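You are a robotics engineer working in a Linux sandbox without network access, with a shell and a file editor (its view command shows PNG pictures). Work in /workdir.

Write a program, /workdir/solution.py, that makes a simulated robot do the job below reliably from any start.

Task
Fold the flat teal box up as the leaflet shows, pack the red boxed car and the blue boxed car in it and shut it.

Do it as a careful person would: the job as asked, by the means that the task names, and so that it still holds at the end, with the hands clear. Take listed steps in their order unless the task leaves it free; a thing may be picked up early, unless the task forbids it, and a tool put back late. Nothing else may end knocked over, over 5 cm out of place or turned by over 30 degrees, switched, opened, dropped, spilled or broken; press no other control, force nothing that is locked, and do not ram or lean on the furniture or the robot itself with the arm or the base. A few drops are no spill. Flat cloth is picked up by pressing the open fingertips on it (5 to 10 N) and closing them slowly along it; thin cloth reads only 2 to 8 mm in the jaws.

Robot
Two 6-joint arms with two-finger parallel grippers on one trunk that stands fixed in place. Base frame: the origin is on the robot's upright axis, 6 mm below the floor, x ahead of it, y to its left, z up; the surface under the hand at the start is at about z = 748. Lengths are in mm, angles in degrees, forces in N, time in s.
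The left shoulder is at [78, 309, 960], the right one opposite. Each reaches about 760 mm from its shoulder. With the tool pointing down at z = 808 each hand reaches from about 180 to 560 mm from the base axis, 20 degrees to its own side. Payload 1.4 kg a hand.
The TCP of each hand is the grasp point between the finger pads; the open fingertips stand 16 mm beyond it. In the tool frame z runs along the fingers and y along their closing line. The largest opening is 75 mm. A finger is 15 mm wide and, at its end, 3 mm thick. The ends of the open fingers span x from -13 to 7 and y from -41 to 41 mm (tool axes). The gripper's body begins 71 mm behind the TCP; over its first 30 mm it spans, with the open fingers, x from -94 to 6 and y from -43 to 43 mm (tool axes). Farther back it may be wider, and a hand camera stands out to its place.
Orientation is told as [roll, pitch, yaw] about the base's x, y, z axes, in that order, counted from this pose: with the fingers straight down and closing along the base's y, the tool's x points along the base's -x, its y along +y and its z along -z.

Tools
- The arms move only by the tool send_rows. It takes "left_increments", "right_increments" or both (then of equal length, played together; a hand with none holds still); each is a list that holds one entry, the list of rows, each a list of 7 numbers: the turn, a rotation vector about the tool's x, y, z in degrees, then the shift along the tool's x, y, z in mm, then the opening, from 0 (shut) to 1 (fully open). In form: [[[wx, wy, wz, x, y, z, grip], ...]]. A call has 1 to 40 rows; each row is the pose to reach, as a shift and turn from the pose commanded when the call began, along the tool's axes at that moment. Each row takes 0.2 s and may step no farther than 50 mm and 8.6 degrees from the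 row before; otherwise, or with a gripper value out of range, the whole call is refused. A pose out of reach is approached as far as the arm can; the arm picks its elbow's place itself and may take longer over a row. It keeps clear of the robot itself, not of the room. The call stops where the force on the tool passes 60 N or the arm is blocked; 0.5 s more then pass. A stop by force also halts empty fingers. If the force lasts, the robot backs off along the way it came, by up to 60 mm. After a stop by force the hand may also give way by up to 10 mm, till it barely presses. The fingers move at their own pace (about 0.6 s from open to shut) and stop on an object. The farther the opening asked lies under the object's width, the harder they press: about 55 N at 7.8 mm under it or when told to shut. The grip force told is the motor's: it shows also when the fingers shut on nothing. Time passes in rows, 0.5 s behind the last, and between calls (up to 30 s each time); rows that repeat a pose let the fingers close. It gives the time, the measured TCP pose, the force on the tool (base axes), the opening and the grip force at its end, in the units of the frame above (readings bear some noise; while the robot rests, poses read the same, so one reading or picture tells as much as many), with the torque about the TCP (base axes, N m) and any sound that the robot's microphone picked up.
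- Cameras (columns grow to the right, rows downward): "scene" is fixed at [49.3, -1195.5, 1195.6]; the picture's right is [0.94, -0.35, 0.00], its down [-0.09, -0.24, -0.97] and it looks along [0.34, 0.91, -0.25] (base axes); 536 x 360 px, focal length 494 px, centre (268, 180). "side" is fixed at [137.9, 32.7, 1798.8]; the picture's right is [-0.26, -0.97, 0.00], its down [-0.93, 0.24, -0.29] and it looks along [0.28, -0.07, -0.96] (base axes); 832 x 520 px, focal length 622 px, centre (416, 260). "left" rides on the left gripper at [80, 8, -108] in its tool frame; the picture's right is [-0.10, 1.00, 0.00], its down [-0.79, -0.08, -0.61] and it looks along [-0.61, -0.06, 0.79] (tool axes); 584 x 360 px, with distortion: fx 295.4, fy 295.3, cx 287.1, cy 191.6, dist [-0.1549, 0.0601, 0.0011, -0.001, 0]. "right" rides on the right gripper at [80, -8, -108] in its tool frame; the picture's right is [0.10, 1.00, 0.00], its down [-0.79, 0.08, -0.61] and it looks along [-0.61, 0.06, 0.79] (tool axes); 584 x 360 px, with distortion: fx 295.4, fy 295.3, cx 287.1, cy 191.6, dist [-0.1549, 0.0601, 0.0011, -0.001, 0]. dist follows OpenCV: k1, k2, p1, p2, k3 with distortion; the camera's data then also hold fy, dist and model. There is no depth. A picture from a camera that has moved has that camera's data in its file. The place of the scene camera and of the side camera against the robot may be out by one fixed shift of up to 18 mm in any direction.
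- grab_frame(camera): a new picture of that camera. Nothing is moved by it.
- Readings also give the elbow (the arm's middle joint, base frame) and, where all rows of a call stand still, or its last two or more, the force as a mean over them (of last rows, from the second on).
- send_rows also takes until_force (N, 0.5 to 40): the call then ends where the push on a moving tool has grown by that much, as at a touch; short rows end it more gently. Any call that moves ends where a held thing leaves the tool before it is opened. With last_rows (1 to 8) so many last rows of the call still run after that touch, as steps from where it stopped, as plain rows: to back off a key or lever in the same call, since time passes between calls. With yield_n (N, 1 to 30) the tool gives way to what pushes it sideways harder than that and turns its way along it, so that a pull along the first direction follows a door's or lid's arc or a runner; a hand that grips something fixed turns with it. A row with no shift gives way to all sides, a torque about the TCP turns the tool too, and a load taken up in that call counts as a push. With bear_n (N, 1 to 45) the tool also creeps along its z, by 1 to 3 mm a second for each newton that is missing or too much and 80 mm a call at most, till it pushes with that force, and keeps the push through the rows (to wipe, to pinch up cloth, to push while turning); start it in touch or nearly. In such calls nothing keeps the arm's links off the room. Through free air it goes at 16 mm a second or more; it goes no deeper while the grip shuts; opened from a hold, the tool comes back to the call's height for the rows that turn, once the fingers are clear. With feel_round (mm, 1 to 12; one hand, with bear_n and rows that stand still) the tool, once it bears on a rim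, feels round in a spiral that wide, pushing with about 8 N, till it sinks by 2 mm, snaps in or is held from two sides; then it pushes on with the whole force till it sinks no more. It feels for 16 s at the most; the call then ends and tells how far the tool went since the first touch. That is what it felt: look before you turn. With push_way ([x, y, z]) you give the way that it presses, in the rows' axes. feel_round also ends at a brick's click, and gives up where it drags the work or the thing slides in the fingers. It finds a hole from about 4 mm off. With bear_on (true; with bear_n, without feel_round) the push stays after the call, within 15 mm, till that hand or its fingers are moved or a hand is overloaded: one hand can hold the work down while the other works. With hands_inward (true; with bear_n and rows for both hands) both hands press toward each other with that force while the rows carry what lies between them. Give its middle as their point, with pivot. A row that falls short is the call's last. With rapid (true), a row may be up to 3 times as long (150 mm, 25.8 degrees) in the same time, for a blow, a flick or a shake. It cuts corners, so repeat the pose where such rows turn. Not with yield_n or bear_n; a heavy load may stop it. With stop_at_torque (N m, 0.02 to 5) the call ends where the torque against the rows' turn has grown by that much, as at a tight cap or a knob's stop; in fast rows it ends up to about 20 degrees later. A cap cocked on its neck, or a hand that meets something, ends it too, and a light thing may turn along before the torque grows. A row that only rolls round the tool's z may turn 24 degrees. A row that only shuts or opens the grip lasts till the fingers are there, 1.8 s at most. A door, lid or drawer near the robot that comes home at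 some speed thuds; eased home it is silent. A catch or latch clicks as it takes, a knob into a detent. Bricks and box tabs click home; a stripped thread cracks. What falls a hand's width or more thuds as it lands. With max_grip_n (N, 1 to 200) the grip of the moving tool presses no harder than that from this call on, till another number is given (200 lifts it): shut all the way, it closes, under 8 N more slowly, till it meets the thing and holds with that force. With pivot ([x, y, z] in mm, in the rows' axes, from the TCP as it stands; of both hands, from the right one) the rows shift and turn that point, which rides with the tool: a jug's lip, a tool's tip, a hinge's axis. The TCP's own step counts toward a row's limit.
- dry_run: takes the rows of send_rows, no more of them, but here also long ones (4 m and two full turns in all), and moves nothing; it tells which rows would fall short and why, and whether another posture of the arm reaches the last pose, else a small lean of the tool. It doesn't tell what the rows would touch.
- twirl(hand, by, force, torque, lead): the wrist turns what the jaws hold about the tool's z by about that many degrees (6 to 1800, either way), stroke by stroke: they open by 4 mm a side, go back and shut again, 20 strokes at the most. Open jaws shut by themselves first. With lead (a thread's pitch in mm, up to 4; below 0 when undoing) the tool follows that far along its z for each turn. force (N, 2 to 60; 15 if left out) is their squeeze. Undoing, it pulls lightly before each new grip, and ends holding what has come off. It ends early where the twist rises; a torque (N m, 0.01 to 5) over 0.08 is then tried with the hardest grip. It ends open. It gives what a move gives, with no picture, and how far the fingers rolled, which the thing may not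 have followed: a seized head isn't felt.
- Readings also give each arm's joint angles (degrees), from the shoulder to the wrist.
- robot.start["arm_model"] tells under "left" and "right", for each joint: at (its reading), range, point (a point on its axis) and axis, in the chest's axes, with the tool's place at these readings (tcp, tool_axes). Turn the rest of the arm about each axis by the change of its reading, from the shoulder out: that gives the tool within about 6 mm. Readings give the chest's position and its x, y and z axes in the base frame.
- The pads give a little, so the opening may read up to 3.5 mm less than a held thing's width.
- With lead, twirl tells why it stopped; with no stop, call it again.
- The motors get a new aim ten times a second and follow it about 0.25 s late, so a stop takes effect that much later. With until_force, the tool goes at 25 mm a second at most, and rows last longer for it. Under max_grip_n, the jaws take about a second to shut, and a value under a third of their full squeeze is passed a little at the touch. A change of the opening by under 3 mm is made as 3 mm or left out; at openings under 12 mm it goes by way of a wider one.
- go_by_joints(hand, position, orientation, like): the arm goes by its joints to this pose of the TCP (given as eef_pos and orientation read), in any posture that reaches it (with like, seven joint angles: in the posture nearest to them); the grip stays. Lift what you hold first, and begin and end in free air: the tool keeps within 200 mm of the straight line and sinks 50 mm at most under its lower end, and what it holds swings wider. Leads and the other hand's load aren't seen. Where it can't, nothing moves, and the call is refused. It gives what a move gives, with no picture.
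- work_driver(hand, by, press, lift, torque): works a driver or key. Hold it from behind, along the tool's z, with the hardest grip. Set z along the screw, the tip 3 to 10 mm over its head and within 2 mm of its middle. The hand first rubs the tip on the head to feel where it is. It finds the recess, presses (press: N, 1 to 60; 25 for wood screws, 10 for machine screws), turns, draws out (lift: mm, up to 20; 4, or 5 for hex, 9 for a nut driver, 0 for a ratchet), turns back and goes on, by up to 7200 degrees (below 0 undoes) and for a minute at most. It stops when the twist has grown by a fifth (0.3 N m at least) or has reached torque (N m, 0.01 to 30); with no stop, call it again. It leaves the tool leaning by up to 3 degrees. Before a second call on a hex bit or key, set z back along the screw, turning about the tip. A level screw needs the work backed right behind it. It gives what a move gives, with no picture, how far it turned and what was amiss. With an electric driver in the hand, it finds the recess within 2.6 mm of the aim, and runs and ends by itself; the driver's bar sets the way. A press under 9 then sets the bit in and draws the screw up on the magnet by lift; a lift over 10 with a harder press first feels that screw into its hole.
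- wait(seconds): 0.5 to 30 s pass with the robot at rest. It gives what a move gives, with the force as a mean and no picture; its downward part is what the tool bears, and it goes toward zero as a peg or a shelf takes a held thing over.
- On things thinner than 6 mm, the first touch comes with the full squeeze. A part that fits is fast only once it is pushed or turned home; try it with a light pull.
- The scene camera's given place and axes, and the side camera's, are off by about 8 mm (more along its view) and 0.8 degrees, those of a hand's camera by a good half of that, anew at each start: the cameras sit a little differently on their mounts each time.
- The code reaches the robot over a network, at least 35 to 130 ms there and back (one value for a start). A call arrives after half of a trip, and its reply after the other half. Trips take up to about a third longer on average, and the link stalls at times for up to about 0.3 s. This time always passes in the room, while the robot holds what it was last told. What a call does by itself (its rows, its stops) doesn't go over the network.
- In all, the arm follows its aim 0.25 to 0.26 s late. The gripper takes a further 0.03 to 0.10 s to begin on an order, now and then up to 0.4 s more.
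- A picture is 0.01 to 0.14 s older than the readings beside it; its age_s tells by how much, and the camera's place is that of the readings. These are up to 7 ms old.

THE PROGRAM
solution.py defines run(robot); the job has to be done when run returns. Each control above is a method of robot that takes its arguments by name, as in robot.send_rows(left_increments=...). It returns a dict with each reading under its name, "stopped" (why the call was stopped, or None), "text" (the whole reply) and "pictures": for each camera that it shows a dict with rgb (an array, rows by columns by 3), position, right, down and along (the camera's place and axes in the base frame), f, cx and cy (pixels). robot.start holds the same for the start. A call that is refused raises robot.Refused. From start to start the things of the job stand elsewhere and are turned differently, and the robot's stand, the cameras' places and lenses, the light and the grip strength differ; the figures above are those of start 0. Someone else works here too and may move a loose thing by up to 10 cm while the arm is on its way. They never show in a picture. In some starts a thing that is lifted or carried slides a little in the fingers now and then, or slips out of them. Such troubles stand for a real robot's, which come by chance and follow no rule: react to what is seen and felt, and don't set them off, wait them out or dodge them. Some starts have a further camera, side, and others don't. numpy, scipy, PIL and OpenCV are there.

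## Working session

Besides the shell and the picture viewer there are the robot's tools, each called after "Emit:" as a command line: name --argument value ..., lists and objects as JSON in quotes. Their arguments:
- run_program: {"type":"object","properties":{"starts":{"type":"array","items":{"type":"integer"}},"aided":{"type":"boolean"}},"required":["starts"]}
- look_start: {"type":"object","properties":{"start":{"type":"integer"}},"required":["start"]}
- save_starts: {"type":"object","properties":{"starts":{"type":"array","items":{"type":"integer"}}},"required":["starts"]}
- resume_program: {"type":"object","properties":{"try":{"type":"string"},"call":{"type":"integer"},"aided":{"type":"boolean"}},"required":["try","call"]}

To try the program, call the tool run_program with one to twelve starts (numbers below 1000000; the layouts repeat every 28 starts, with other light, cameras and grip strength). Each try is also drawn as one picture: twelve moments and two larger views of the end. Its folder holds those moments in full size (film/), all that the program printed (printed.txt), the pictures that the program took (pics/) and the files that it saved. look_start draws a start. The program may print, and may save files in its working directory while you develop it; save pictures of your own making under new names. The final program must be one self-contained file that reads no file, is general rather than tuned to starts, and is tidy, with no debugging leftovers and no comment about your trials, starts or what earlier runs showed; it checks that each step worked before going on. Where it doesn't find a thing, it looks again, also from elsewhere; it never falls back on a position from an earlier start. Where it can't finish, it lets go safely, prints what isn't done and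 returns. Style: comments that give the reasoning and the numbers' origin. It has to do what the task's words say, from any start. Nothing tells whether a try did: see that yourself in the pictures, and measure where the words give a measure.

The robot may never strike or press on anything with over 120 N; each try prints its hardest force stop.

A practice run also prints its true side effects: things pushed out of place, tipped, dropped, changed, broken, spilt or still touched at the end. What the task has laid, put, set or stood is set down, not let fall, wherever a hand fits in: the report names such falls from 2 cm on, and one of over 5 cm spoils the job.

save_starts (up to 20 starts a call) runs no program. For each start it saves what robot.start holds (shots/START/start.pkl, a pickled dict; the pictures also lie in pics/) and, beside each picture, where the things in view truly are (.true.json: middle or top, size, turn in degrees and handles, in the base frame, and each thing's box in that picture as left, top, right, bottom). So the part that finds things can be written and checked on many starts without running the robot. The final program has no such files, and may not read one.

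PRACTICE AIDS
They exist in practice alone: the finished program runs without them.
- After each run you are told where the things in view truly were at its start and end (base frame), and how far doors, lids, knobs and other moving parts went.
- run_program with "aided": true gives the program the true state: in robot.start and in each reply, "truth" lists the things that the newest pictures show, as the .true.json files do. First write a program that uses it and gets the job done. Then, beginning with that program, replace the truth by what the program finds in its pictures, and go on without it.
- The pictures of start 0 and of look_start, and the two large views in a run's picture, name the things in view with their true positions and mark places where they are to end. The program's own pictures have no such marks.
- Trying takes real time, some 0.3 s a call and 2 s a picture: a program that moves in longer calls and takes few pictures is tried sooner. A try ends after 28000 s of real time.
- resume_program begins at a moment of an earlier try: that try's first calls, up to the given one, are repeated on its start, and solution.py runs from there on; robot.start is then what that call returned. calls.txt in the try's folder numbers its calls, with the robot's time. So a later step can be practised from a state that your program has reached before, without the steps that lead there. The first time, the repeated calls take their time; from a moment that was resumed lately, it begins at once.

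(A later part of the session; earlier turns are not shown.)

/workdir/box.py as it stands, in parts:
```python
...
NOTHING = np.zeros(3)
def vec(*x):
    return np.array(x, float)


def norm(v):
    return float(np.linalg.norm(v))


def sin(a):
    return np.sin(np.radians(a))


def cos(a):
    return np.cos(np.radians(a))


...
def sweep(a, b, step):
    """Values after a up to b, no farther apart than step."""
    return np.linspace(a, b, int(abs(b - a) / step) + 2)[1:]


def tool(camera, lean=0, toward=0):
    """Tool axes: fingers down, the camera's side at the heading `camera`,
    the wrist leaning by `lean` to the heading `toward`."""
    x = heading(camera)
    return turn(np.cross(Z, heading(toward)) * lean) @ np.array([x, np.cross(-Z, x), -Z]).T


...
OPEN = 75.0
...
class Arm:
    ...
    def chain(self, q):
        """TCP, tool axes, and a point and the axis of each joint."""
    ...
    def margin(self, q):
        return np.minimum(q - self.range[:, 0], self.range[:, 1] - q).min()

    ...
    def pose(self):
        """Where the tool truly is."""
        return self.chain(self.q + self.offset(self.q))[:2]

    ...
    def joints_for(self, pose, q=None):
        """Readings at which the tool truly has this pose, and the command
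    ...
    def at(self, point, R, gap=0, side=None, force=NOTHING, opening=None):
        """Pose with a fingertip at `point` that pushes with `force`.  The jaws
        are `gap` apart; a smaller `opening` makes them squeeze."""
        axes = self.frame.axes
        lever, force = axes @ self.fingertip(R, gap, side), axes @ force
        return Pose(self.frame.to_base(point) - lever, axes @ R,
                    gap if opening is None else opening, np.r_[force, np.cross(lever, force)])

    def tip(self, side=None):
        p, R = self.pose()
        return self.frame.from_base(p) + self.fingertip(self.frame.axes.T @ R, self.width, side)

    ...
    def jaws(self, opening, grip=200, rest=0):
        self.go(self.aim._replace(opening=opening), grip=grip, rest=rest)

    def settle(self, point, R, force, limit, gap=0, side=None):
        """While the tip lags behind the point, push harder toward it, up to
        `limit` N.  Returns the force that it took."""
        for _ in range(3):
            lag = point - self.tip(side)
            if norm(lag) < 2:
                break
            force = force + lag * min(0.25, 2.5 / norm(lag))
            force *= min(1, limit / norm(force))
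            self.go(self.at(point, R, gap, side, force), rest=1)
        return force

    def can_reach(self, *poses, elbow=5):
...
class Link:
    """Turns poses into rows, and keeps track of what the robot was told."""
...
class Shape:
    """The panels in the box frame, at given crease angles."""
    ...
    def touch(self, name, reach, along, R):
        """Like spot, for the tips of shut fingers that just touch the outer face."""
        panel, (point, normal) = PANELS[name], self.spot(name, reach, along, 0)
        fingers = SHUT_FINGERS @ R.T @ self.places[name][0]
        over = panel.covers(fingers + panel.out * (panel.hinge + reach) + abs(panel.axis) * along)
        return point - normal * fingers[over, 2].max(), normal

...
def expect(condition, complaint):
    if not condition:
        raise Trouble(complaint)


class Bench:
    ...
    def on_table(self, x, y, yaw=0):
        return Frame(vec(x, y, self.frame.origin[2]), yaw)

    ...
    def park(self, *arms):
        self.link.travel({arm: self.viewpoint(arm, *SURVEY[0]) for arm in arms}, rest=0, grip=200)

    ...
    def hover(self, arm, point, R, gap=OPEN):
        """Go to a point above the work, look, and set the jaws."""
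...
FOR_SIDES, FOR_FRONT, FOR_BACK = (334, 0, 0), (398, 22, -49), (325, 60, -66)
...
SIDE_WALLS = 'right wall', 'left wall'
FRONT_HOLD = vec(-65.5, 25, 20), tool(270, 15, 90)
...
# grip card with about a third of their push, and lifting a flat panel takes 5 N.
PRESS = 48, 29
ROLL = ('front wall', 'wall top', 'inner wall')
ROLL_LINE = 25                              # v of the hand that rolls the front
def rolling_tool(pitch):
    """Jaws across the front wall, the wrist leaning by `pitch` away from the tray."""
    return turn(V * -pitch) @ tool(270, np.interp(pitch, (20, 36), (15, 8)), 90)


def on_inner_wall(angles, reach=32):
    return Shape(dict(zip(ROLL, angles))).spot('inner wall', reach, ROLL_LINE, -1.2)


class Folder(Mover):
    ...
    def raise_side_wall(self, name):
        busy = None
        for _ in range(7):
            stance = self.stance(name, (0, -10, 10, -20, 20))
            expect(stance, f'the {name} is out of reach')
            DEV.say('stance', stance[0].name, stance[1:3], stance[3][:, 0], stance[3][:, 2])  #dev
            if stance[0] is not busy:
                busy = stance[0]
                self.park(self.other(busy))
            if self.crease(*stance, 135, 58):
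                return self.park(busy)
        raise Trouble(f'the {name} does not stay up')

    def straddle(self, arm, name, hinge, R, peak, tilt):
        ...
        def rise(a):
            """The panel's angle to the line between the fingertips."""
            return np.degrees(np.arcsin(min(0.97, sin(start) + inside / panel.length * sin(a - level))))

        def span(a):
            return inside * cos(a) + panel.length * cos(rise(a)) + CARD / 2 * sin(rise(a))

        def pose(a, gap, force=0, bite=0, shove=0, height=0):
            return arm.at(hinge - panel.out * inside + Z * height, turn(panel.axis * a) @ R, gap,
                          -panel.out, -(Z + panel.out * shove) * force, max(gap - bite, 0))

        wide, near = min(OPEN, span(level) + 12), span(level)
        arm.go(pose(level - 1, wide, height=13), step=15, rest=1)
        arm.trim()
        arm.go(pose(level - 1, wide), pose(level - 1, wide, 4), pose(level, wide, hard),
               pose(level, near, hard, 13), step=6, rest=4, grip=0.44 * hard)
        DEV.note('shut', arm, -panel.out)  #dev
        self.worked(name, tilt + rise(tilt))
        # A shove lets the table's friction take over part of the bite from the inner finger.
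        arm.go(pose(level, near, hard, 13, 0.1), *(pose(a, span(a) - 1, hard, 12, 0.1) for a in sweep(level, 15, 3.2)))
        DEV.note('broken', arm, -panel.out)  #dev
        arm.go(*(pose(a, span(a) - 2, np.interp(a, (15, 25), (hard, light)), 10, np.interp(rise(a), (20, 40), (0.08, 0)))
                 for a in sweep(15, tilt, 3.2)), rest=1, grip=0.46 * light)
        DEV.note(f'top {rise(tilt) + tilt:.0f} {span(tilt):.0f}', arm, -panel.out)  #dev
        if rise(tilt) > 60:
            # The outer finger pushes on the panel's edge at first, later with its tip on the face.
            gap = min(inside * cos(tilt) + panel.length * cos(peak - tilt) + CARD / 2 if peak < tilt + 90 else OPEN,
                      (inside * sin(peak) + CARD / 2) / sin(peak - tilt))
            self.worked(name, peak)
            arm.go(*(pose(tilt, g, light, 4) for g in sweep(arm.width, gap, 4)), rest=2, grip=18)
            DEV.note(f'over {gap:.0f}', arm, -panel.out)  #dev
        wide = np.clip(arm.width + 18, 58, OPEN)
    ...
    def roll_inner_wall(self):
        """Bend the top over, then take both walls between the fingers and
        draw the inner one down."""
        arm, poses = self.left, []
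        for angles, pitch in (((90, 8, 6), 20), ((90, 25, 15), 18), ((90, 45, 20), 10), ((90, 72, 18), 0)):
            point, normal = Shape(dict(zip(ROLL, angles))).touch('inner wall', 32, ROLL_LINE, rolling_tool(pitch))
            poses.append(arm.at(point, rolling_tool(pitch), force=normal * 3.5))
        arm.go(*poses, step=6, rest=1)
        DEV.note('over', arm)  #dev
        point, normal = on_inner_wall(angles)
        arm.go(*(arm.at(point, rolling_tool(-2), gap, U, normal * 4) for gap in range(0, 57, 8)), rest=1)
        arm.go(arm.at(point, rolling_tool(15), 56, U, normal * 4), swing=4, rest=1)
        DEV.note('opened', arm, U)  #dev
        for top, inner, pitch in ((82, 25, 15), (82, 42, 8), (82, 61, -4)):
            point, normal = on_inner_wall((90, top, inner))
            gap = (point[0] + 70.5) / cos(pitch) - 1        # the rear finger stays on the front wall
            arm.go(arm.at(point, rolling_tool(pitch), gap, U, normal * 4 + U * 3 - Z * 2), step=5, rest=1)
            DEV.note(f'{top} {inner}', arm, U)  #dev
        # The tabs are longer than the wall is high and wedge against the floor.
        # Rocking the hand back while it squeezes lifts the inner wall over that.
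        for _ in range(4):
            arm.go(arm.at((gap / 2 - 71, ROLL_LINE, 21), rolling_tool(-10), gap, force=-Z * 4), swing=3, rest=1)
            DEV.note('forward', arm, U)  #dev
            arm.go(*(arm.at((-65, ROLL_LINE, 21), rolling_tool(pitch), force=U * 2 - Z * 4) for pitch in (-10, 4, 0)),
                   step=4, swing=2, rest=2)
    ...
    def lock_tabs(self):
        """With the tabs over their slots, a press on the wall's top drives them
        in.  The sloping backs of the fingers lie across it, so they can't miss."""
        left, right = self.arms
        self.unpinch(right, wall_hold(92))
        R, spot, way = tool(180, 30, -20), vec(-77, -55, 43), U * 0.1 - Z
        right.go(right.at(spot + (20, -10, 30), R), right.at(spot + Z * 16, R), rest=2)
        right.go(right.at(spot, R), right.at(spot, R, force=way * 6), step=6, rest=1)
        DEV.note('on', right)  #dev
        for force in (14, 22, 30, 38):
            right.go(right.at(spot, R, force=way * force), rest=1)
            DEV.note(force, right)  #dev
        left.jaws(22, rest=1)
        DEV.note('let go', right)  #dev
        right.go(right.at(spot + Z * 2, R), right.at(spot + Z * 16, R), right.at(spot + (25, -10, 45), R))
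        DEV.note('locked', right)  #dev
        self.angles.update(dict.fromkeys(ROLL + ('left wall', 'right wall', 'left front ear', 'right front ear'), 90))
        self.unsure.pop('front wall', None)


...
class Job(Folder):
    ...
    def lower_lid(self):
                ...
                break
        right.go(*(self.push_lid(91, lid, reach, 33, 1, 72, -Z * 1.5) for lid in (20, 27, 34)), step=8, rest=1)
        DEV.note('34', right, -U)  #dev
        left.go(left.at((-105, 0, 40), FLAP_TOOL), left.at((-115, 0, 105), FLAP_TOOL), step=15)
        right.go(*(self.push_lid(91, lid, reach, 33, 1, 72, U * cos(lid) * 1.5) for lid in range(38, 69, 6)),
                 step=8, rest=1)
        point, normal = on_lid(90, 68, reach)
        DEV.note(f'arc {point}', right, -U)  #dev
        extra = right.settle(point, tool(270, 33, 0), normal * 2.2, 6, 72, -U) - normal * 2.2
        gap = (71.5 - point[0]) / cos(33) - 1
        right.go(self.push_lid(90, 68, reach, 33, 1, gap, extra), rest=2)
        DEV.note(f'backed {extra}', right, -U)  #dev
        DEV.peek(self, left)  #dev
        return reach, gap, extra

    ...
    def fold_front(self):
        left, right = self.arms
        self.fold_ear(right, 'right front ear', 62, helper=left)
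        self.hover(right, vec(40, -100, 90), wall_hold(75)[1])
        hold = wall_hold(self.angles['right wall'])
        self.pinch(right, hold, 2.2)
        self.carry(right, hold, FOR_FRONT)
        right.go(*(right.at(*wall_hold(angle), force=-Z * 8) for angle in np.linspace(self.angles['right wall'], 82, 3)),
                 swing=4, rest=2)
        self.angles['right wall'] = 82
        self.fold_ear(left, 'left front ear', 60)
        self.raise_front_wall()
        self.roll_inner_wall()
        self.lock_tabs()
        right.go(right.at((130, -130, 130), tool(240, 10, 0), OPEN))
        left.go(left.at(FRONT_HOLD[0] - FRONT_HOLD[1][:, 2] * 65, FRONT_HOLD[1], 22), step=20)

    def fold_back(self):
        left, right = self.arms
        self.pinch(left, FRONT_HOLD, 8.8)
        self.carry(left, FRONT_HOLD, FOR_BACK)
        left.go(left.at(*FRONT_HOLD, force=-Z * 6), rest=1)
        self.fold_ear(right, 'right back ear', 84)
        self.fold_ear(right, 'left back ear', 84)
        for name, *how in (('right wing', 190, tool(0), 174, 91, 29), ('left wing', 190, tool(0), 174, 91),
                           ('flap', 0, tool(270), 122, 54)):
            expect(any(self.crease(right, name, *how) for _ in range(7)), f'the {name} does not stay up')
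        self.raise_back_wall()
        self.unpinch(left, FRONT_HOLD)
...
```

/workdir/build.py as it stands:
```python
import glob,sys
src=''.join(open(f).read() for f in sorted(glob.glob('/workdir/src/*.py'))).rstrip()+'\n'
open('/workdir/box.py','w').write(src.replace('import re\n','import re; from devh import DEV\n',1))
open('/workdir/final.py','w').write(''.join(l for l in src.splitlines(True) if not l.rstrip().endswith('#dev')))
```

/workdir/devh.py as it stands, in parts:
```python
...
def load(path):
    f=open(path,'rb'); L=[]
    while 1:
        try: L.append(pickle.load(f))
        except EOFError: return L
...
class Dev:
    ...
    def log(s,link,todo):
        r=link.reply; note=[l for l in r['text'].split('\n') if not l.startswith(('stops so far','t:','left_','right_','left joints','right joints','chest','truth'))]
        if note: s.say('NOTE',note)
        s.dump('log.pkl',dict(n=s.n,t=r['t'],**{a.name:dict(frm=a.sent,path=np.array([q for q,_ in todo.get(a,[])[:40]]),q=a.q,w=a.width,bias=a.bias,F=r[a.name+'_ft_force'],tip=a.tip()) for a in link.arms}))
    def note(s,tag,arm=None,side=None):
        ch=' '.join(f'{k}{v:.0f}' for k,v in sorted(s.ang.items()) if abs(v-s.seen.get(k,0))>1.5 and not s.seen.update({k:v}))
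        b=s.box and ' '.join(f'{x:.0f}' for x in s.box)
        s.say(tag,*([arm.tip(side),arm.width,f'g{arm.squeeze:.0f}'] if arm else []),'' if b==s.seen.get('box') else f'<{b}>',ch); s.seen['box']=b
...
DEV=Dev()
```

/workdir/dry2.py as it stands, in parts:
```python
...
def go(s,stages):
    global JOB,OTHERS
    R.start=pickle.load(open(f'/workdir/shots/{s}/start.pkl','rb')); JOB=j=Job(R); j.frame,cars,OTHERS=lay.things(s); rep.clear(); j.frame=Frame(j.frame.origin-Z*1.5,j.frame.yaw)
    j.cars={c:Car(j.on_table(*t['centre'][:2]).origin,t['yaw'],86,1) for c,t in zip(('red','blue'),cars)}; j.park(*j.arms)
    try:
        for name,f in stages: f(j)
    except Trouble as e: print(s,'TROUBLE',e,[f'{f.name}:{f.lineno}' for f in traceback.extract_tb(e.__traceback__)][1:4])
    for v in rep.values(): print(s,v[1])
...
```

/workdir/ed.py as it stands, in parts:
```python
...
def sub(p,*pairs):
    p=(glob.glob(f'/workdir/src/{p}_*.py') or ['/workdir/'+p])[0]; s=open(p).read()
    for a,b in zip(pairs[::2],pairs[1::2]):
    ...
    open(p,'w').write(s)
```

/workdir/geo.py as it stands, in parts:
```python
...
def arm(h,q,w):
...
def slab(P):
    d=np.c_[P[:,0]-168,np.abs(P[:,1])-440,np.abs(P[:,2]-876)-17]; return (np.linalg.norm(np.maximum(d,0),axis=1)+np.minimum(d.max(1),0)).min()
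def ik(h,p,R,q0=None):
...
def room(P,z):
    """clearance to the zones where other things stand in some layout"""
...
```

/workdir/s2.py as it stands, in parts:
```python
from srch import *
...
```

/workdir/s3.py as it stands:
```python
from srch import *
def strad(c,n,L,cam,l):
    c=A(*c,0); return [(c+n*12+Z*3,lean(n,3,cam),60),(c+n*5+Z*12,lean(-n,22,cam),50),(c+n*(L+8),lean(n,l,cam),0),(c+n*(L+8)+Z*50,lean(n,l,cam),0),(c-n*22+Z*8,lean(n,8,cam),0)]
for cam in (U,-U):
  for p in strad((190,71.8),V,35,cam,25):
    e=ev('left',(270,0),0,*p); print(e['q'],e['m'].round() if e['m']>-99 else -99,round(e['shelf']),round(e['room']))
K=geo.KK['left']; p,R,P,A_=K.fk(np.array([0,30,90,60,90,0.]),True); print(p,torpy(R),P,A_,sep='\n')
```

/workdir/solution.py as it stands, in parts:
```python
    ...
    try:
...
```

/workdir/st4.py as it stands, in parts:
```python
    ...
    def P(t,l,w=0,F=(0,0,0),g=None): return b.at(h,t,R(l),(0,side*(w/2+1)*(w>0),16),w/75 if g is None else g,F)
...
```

```bash
cd /workdir && cat > t14.py <<'E'
from box import *
from devh import *
import geo
class R: pass
for r,n in (('061_start0',208),('061_start14',214)):
    R.start=load(f'runs/{r}/start.pkl')[0]; l=Link(R); a=l.arms[1]; print(a.range)
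    for e in load(f'runs/{r}/log.pkl'):
        if e['n'] in(n-1,n):
            for c in e['right']['path'][::2].tolist()+[e['right']['q']]:
                p,Rr,J,_=a.chain(np.array(c)); P=np.concatenate(geo.arm('right',np.array(c),50))
                print(e['n'],np.round(c),p.round(),J[2].round(),J[3].round(),round(geo.slab(P)),P[P[:,0].argmin()].round())
E
python t14.py; grep -n "def straddle" -B2 -A30 s2.py s3.py | grep -n "Fd\|def " | head -20; grep -n "straddle\|fold(" st4.py
```

```text
[[-148.  173.]
 [ -88.  118.]
 [   2.  175.]
 [ -88.   88.]
 [   2.  178.]
 [-118.  118.]]
207 [ 37.  20. 119.  36.  90. -79.] [ 346. -135.  823.] [ 146. -234. 1209.] [ 310. -109. 1063.] 91 [ 114. -234. 1209.]
207 [ 38.  22. 124.  27.  90. -78.] [ 344. -136.  794.] [ 154. -227. 1205.] [ 301. -114. 1034.] 86 [ 122. -227. 1205.]
207 [ 38.  24. 126.  22.  90. -78.] [ 343. -136.  780.] [ 159. -223. 1202.] [ 297. -116. 1019.] 84 [ 127. -223. 1202.]
207 [ 37.  23. 126.  23.  90. -79.] [ 345. -137.  783.] [ 159. -224. 1202.] [ 299. -117. 1022.] 86 [ 127. -224. 1202.]
208 [ 38.  25. 127.  21.  90. -78.] [ 342. -137.  775.] [ 162. -220. 1200.] [ 297. -116. 1014.] 84 [ 130. -220. 1200.]
208 [ 38.  26. 127.  19.  90. -78.] [ 342. -137.  766.] [ 167. -216. 1197.] [ 297. -116. 1005.] 84 [ 135. -216. 1197.]
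208 [ 38.  27. 128.  20.  89. -78.] [ 329. -143.  758.] [ 171. -214. 1195.] [ 295. -117.  999.] 77 [ 139. -214. 1195.]
208 [ 38.  28. 128.  22.  88. -78.] [ 312. -150.  749.] [ 175. -211. 1192.] [ 294. -118.  991.] 68 [ 143. -211. 1192.]
208 [ 38.  30. 129.  24.  86. -78.] [ 296. -158.  741.] [ 179. -208. 1190.] [ 293. -119.  983.] 59 [ 147. -208. 1190.]
208 [ 38.  31. 130.  26.  85. -78.] [ 279. -165.  735.] [ 183. -205. 1187.] [ 291. -120.  975.] 52 [ 151. -205. 1187.]
208 [ 38.  32. 130.  28.  83. -77.] [ 262. -173.  729.] [ 187. -202. 1184.] [ 290. -121.  968.] 46 [ 155. -202. 1184.]
208 [ 38.  33. 131.  30.  82. -77.] [ 245. -180.  725.] [ 190. -199. 1181.] [ 288. -123.  960.] 40 [ 158. -199. 1180.]
208 [ 38.  35. 132.  31.  80. -77.] [ 228. -188.  723.] [ 194. -196. 1177.] [ 286. -125.  953.] 36 [ 162. -196. 1177.]
208 [ 38.  36. 132.  33.  79. -77.] [ 212. -195.  721.] [ 198. -193. 1174.] [ 284. -126.  946.] 34 [ 161. -121.  795.]
208 [ 38.  37. 133.  35.  77. -77.] [ 195. -202.  721.] [ 202. -190. 1171.] [ 281. -128.  939.] 33 [ 150. -126.  796.]
208 [ 38.  38. 134.  37.  76. -77.] [ 179. -209.  722.] [ 205. -187. 1167.] [ 279. -130.  932.] 33 [ 140. -130.  798.]
208 [ 38.  39. 133.  36.  76. -77.] [ 184. -206.  720.] [ 207. -187. 1166.] [ 281. -129.  932.] 34 [ 144. -128.  796.]
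208 [ 38.  39. 133.  36.  76. -77.] [ 184. -206.  720.] [ 207. -187. 1166.] [ 281. -129.  932.] 34 [ 144. -128.  796.]
208 [ 38.  28. 126.  21.  88. -79.] [ 333. -137.  758.] [ 173. -212. 1194.] [ 300. -114.  999.] 80 [ 141. -212. 1193.]
[[-148.  173.]
 [ -88.  118.]
 [   2.  175.]
 [ -88.   88.]
 [   2.  178.]
 [-118.  118.]]
213 [ 36.  21. 119.  37.  90. -78.] [ 347. -143.  817.] [ 153. -232. 1206.] [ 318. -112. 1058.] 96 [ 121. -232. 1206.]
213 [ 36.  24. 123.  28.  90. -78.] [ 346. -144.  789.] [ 161. -225. 1202.] [ 309. -116. 1029.] 92 [ 129. -225. 1202.]
213 [ 37.  25. 126.  23.  91. -77.] [ 345. -145.  775.] [ 167. -221. 1199.] [ 305. -119. 1014.] 90 [ 135. -221. 1199.]
213 [ 36.  25. 126.  23.  90. -78.] [ 345. -145.  775.] [ 166. -222. 1199.] [ 305. -120. 1015.] 90 [ 134. -221. 1199.]
214 [ 37.  26. 126.  22.  91. -77.] [ 344. -145.  770.] [ 169. -219. 1197.] [ 304. -118. 1009.] 90 [ 137. -218. 1197.]
214 [ 37.  28. 126.  20.  91. -77.] [ 344. -145.  761.] [ 174. -215. 1194.] [ 304. -118. 1000.] 91 [ 142. -215. 1194.]
214 [ 37.  29. 127.  21.  90. -77.] [ 331. -150.  753.] [ 178. -212. 1192.] [ 303. -119.  994.] 83 [ 146. -212. 1192.]
214 [ 37.  30. 127.  23.  88. -77.] [ 315. -156.  744.] [ 182. -210. 1189.] [ 302. -120.  986.] 75 [ 150. -209. 1189.]
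214 [ 37.  31. 128.  25.  87. -77.] [ 299. -163.  737.] [ 186. -207. 1186.] [ 300. -121.  978.] 68 [ 154. -206. 1186.]
214 [ 37.  32. 129.  26.  85. -77.] [ 283. -170.  731.] [ 190. -204. 1183.] [ 299. -122.  971.] 61 [ 158. -204. 1183.]
214 [ 37.  34. 129.  28.  84. -77.] [ 267. -176.  726.] [ 193. -201. 1180.] [ 297. -124.  963.] 54 [ 161. -201. 1180.]
214 [ 37.  35. 130.  29.  82. -77.] [ 251. -183.  721.] [ 197. -198. 1177.] [ 295. -125.  956.] 49 [ 165. -198. 1177.]
214 [ 37.  36. 131.  31.  81. -76.] [ 235. -189.  718.] [ 201. -195. 1173.] [ 293. -127.  949.] 45 [ 169. -195. 1173.]
214 [ 37.  37. 131.  33.  79. -76.] [ 219. -195.  717.] [ 205. -193. 1170.] [ 291. -128.  942.] 42 [ 169. -120.  790.]
214 [ 37.  39. 132.  34.  78. -76.] [ 204. -202.  716.] [ 208. -190. 1166.] [ 289. -130.  935.] 40 [ 159. -124.  790.]
214 [ 37.  40. 132.  36.  76. -76.] [ 188. -207.  716.] [ 212. -187. 1163.] [ 286. -132.  928.] 39 [ 150. -128.  792.]
214 [ 36.  40. 132.  35.  76. -76.] [ 193. -205.  714.] [ 213. -187. 1162.] [ 289. -131.  928.] 41 [ 153. -126.  790.]
214 [ 36.  40. 132.  35.  76. -76.] [ 193. -205.  714.] [ 213. -187. 1162.] [ 289. -131.  928.] 41 [ 153. -126.  790.]
214 [ 36.  30. 125.  22.  89. -78.] [ 334. -148.  751.] [ 182. -210. 1189.] [ 309. -117.  992.] 87 [ 150. -210. 1189.]
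```

View /workdir/runs/061_start0/film.png

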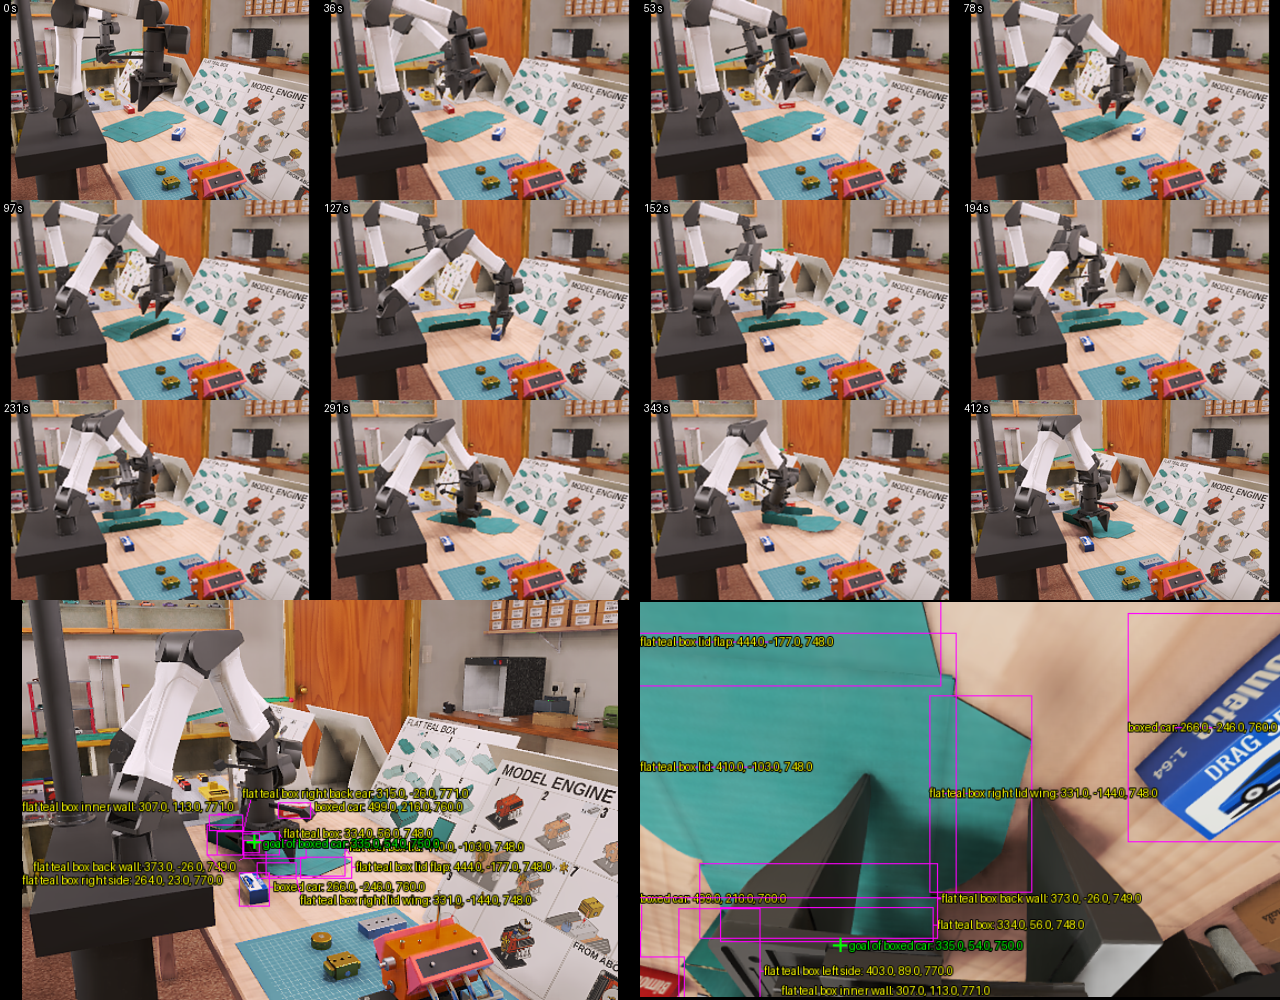

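```bash
cd /workdir && python -c "
import pickle,json,numpy as np,cv2
from box import *
L=[]
for s in (0,3,7,12):
    st=pickle.load(open(f'shots/{s}/start.pkl','rb')); c=st['pictures']['scene']; im=cv2.resize(c['rgb'][:,:,::-1],None,fx=1.4,fy=1.4); im=(255*(im/255.)**.55).astype(np.uint8)
    def px(p):
        d=np.array(p,float)-c['position']; z=d@c['along']; return int(1.4*(c['f']*(d@c['right'])/z+c['cx'])),int(1.4*(c['f']*(d@c['down'])/z+c['cy']))
    for r in (100,150,200):
        for a in range(0,360,15): cv2.circle(im,px([r*cos(a),r*sin(a),795]),1,(0,255,255) if r!=150 else (0,0,255),-1)
    L.append(cv2.resize(im,(750,500))); print(c['position'])
cv2.imwrite('v/col.png',np.vstack([np.hstack(L[:2]),np.hstack(L[2:])]))"
```

```text
[   49.3 -1195.5  1195.6]
[ 308.   852.5 1032.7]
[ 194.7  749.5 1163.7]
[ 132.2 -752.8 1177.8]
```

View /workdir/v/col.png

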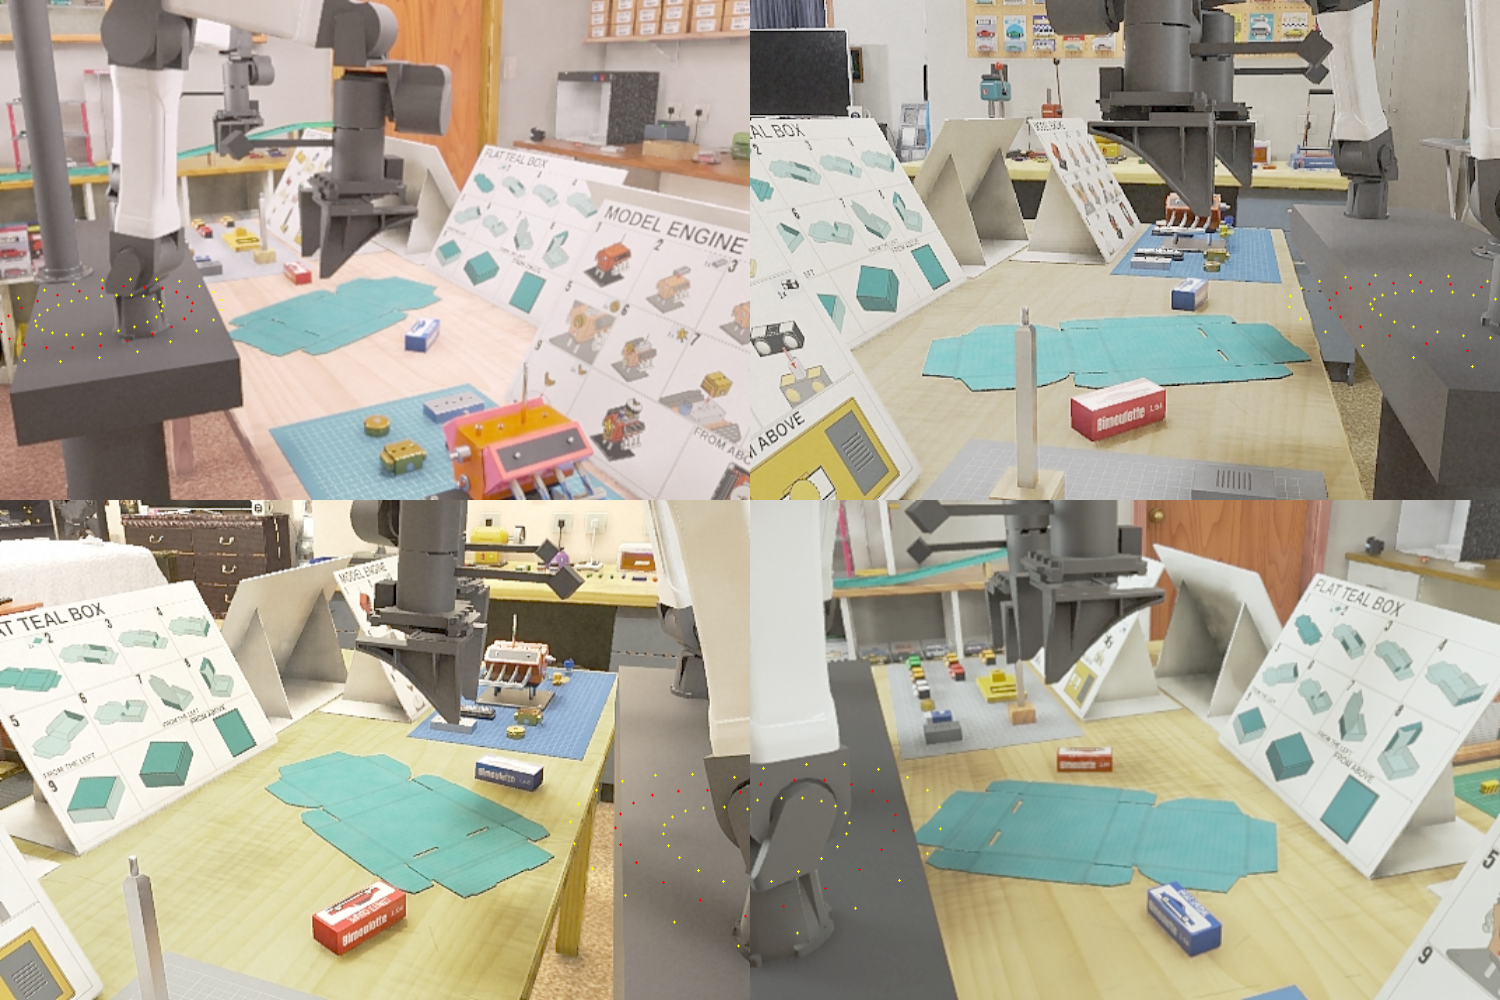

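```bash
cd /workdir && sed -i 's/np.abs(P\[:,2\]-876)-17/np.abs(P[:,2]-855)-38/' geo.py && cat > t15.py <<'E'
import pickle,geo
from box import *
class R: pass
R.start=pickle.load(open('shots/6/start.pkl','rb')); j=Job(R)
for place in (FOR_FRONT,):
  for a in j.arms[1:]:
    a.frame=j.on_table(*place)
    for cam,lean,tw,v in ((180,30,-20,-55),(180,42,0,0),(180,42,0,-20),(180,40,-10,-20),(195,42,10,-20),(165,42,-10,0),(150,42,-30,0),(210,42,30,-30)):
        for F in (0,24):
            try: q,c=a.joints_for(a.at((-77,v,43),tool(cam,lean,tw),force=(U*.1-Z)*F)); print(cam,lean,tw,v,F,c.round(),round(a.margin(c)),round(geo.slab(np.concatenate(geo.arm(a.name,c,0)))),round(norm(a.chain(c)[0]-a.chain(q)[0])),round(geo.room(np.concatenate(geo.arm(a.name,q,0)),740)))
            except Trouble: print(cam,lean,tw,v,F,'no')
E
python t15.py; grep -n -i -A14 "lock\|press" runs/037_start6/printed.txt | cut -c1-160 | tail -30
```

```text
180 30 -20 -55 0 [ 37.  39. 108.  24.  61.  88.] 30 91 0 144
180 30 -20 -55 24 [ 36.  46. 111.  29.  80.  87.] 31 61 117 144
180 42 0 0 0 [34. 63. 69. 55. 48. 81.] 33 174 0 142
180 42 0 0 24 [33. 70. 72. 51. 71. 81.] 37 145 131 142
180 42 0 -20 0 [34. 59. 78. 50. 48. 80.] 38 160 0 156
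180 42 0 -20 24 [33. 66. 81. 46. 71. 80.] 38 130 125 156
180 40 -10 -20 0 [34. 52. 90. 36. 50. 84.] 34 141 0 158
180 40 -10 -20 24 [33. 59. 93. 36. 72. 83.] 35 112 127 158
195 42 10 -20 0 [35. 68. 58. 68. 50. 63.] 20 158 0 132
195 42 10 -20 24 [34. 75. 61. 59. 71. 63.] 29 134 123 132
165 42 -10 0 0 [34. 54. 87. 37. 48. 99.] 19 165 0 165
165 42 -10 0 24 [ 33.  61.  90.  38.  71. 100.] 18 148 136 165
150 42 -30 0 0 no
150 42 -30 0 24 no
210 42 30 -30 0 no
210 42 30 -30 24 no
```

```bash
cd /workdir && cat ed.py && python - <<'E'
from ed import sub
sub('b', '''    def settle(self, point, R, force, limit, gap=0, side=None):
        """While the tip lags behind the point, push harder toward it, up to
        `limit` N.  Returns the force that it took."""
        for _ in range(3):
            lag = point - self.tip(side)
            if norm(lag) < 2:
                break
            force = force + lag * min(0.25, 2.5 / norm(lag))
            force *= min(1, limit / norm(force))
            self.go(self.at(point, R, gap, side, force), rest=1)
        return force
''', '''    def shove(self, point, way, R, force, limit, gap=0, side=None, extra=NOTHING):
        """Push a fingertip to a point, harder along `way` while it lags, up to
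        `limit` N.  Returns the force that it took; the arm gives 5 mm per N."""
        for _ in range(5):
            self.go(self.at(point, R, gap, side, way * force + extra), step=6, rest=1)
            lag, before = (point - self.tip(side)) @ way, force
            DEV.note(f'shove {force:.1f} lag {lag:.1f} {point}', self, side)  #dev
            force = min(limit, force + np.clip(lag / 5, -1, 2))
            if force < before + 0.5:
                break
        return force
''')
sub('i', 'PRESS = 48, 29', 'PRESS = 46, 29',
'''        arm.go(pose(level - 1, wide), pose(level - 1, wide, 4), pose(level, wide, hard),
               pose(level, near, hard, 13), step=6, rest=4, grip=0.44 * hard)''',
'''        # A shove lets the table's friction take over part of the bite from the inner finger.
        arm.go(pose(level - 1, wide), pose(level - 1, wide, 4), pose(level, wide, hard, 0, 0.08),
               pose(level, near, hard, 13, 0.08), step=6, rest=4, grip=0.44 * hard)''',
'''        # A shove lets the table's friction take over part of the bite from the inner finger.
        arm.go(pose(level, near, hard, 13, 0.1), *(pose(a, span(a) - 1, hard, 12, 0.1) for a in sweep(level, 15, 3.2)))
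''','''        arm.go(pose(level, near, hard, 13, 0.16), *map(lifting, sweep(level, 20, 3.3)))
''',
'''        arm.go(*(pose(a, span(a) - 2, np.interp(a, (15, 25), (hard, light)), 10, np.interp(rise(a), (20, 40), (0.08, 0)))
                 for a in sweep(15, tilt, 3.2)), rest=1, grip=0.46 * light)
''','''        arm.go(*map(lifting, sweep(20, tilt, 3.3)), rest=1, grip=0.46 * light)
''',
'''        wide, near = min(OPEN''','''        def lifting(a):
            # A tilted wrist gives way so far that the full press would count as blocked.
            return pose(a, span(a) - 1, np.interp(a, (9, 30), (hard, light)), 11,
                        np.interp(rise(a), (25, 45), (0.16, 0)))

        wide, near = min(OPEN''',
'for _ in range(7):\n            stance','for _ in range(9):\n            stance',
'''        arm, poses = self.left, []
        for angles, pitch in (((90, 8, 6), 20), ((90, 25, 15), 18), ((90, 45, 20), 10), ((90, 72, 18), 0)):
            point, normal = Shape(dict(zip(ROLL, angles))).touch('inner wall', 32, ROLL_LINE, rolling_tool(pitch))
            poses.append(arm.at(point, rolling_tool(pitch), force=normal * 3.5))
        arm.go(*poses, step=6, rest=1)
        DEV.note('over', arm)  #dev
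        point, normal = on_inner_wall(angles)
        arm.go(*(arm.at(point, rolling_tool(-2), gap, U, normal * 4) for gap in range(0, 57, 8)), rest=1)
        arm.go(arm.at(point, rolling_tool(15), 56, U, normal * 4), swing=4, rest=1)
''','''        arm, force = self.left, 3
        for angles, pitch in (((90, 8, 6), 20), ((90, 25, 15), 18), ((90, 45, 17), 10), ((90, 70, 17), 0)):
            point, normal = Shape(dict(zip(ROLL, angles))).touch('inner wall', 32, ROLL_LINE, rolling_tool(pitch))
            force = arm.shove(point, normal, rolling_tool(pitch), force, 11)
        point, normal = on_inner_wall((90, 72, 18))
        arm.go(*(arm.at(point, rolling_tool(-2), gap, U, normal * force) for gap in range(0, 57, 8)), rest=1)
        arm.go(arm.at(point, rolling_tool(15), 56, U, normal * force), swing=4, rest=1)
''',
'normal * 4 + U * 3 - Z * 2)', 'normal * force + U * 3 - Z * 2)',
'''        for force in (14, 22, 30, 38):
            right.go(right.at(spot, R, force=way * force), rest=1)
            DEV.note(force, right)  #dev
        left.jaws(22, rest=1)
''','''        right.go(right.at(spot, R, force=way * 28), rest=1)
        DEV.note('pressed', right)  #dev
        left.jaws(22, rest=3)
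''',
'''        self.angles.update(dict.fromkeys(ROLL + ('left wall', 'right wall', 'left front ear', 'right front ear'), 90))
        self.unsure.pop('front wall', None)
''','''        left.go(left.at(FRONT_HOLD[0] - FRONT_HOLD[1][:, 2] * 65, FRONT_HOLD[1], 22), step=20)
        self.park(left)
        self.angles.update(dict.fromkeys(ROLL + SIDE_WALLS + ('left front ear', 'right front ear'), 90))
        self.unsure['front wall'] = 42, 90
        R, spot = tool(180, 42), vec(-77, -10, 43)
        self.hover(right, spot + (25, 0, 45), R, 0)
        expect(self.angles['front wall'] > 80, 'the tabs did not lock')
        right.go(right.at(spot + Z * 14, R), rest=1)
        right.go(right.at(spot, R), right.at(spot, R, force=-Z * 28), step=6, rest=2)
        DEV.note('home', right)  #dev
        right.go(right.at(spot, R), right.at(spot + Z * 16, R), right.at(spot + (25, 0, 45), R))
        DEV.note('off', right)  #dev
''')
sub('j','''        left.go(left.at(FRONT_HOLD[0] - FRONT_HOLD[1][:, 2] * 65, FRONT_HOLD[1], 22), step=20)

''','\n',
'''        extra = right.settle(point, tool(270, 33, 0), normal * 2.2, 6, 72, -U) - normal * 2.2
''','''        extra = normal * (right.shove(point, normal, tool(270, 33, 0), 2.2, 6, 72, -U) - 2.2)
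''')
E
python build.py && python dry2.py; cp w_all.py solution.py
```

```text
import glob
def sub(p,*pairs):
    p=(glob.glob(f'/workdir/src/{p}_*.py') or ['/workdir/'+p])[0]; s=open(p).read()
    for a,b in zip(pairs[::2],pairs[1::2]):
        assert s.count(a)==1,(a,s.count(a)); s=s.replace(a,b)
    open(p,'w').write(s)
6 fold_front:1611 roll_inner_wall:1427 shove:273 l 3/4 tip[-31.  25.  51.] hands-3
6 fold_front:1611 roll_inner_wall:1429 l 4/8 tip[-47.  25.  50.] hands-4
6 fold_front:1611 roll_inner_wall:1435 l 1/2 tip[-56.  25.  23.] hands-7
6 fold_front:1611 roll_inner_wall:1440 l 0/2 tip[-56.  25.  22.] hands-6
6 fold_front:1611 roll_inner_wall:1442 l 0/12 tip[-59.  25.  21.] hands-7
6 fold_front:1612 lock_tabs:1456 r 4/5 tip[-77. -55.  59.] hands-3
6 fold_front:1612 lock_tabs:1457 r 0/6 tip[-77. -55.  54.] hands-1
6 fold_front:1612 lock_tabs:1463 r 12/15 tip[-77. -55.  59.] hands-3
6 shut:1551 lower_lid:1530 r 4/7 tip[93. -0. 94.] box flap-9
6 shut:1551 lower_lid:1535 r 3/4 tip[72. -0. 70.] box lid-9
6 shut:1551 lower_lid:1538 r 5/6 tip[51. -0. 47.] box lid-9
6 shut:1551 lower_lid:1542 shove:273 r 0/1 tip[52. -0. 48.] box lid-9
6 shut:1551 lower_lid:1544 r 0/1 tip[47. -0. 51.] box flap-9
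6 shut:1556 r 2/3 tip[45. -0. 47.] box lid-9
6 shut:1562 r 1/2 tip[43. -0. 40.] box lid-9
6 shut:1566 r 2/3 tip[49. -0. 32.] box lid-9
6 shut:1568 r 8/21 tip[70. -0. 72.] box lid-9
rows,calls,pictures [1939, 269, 43] time 549.2
```

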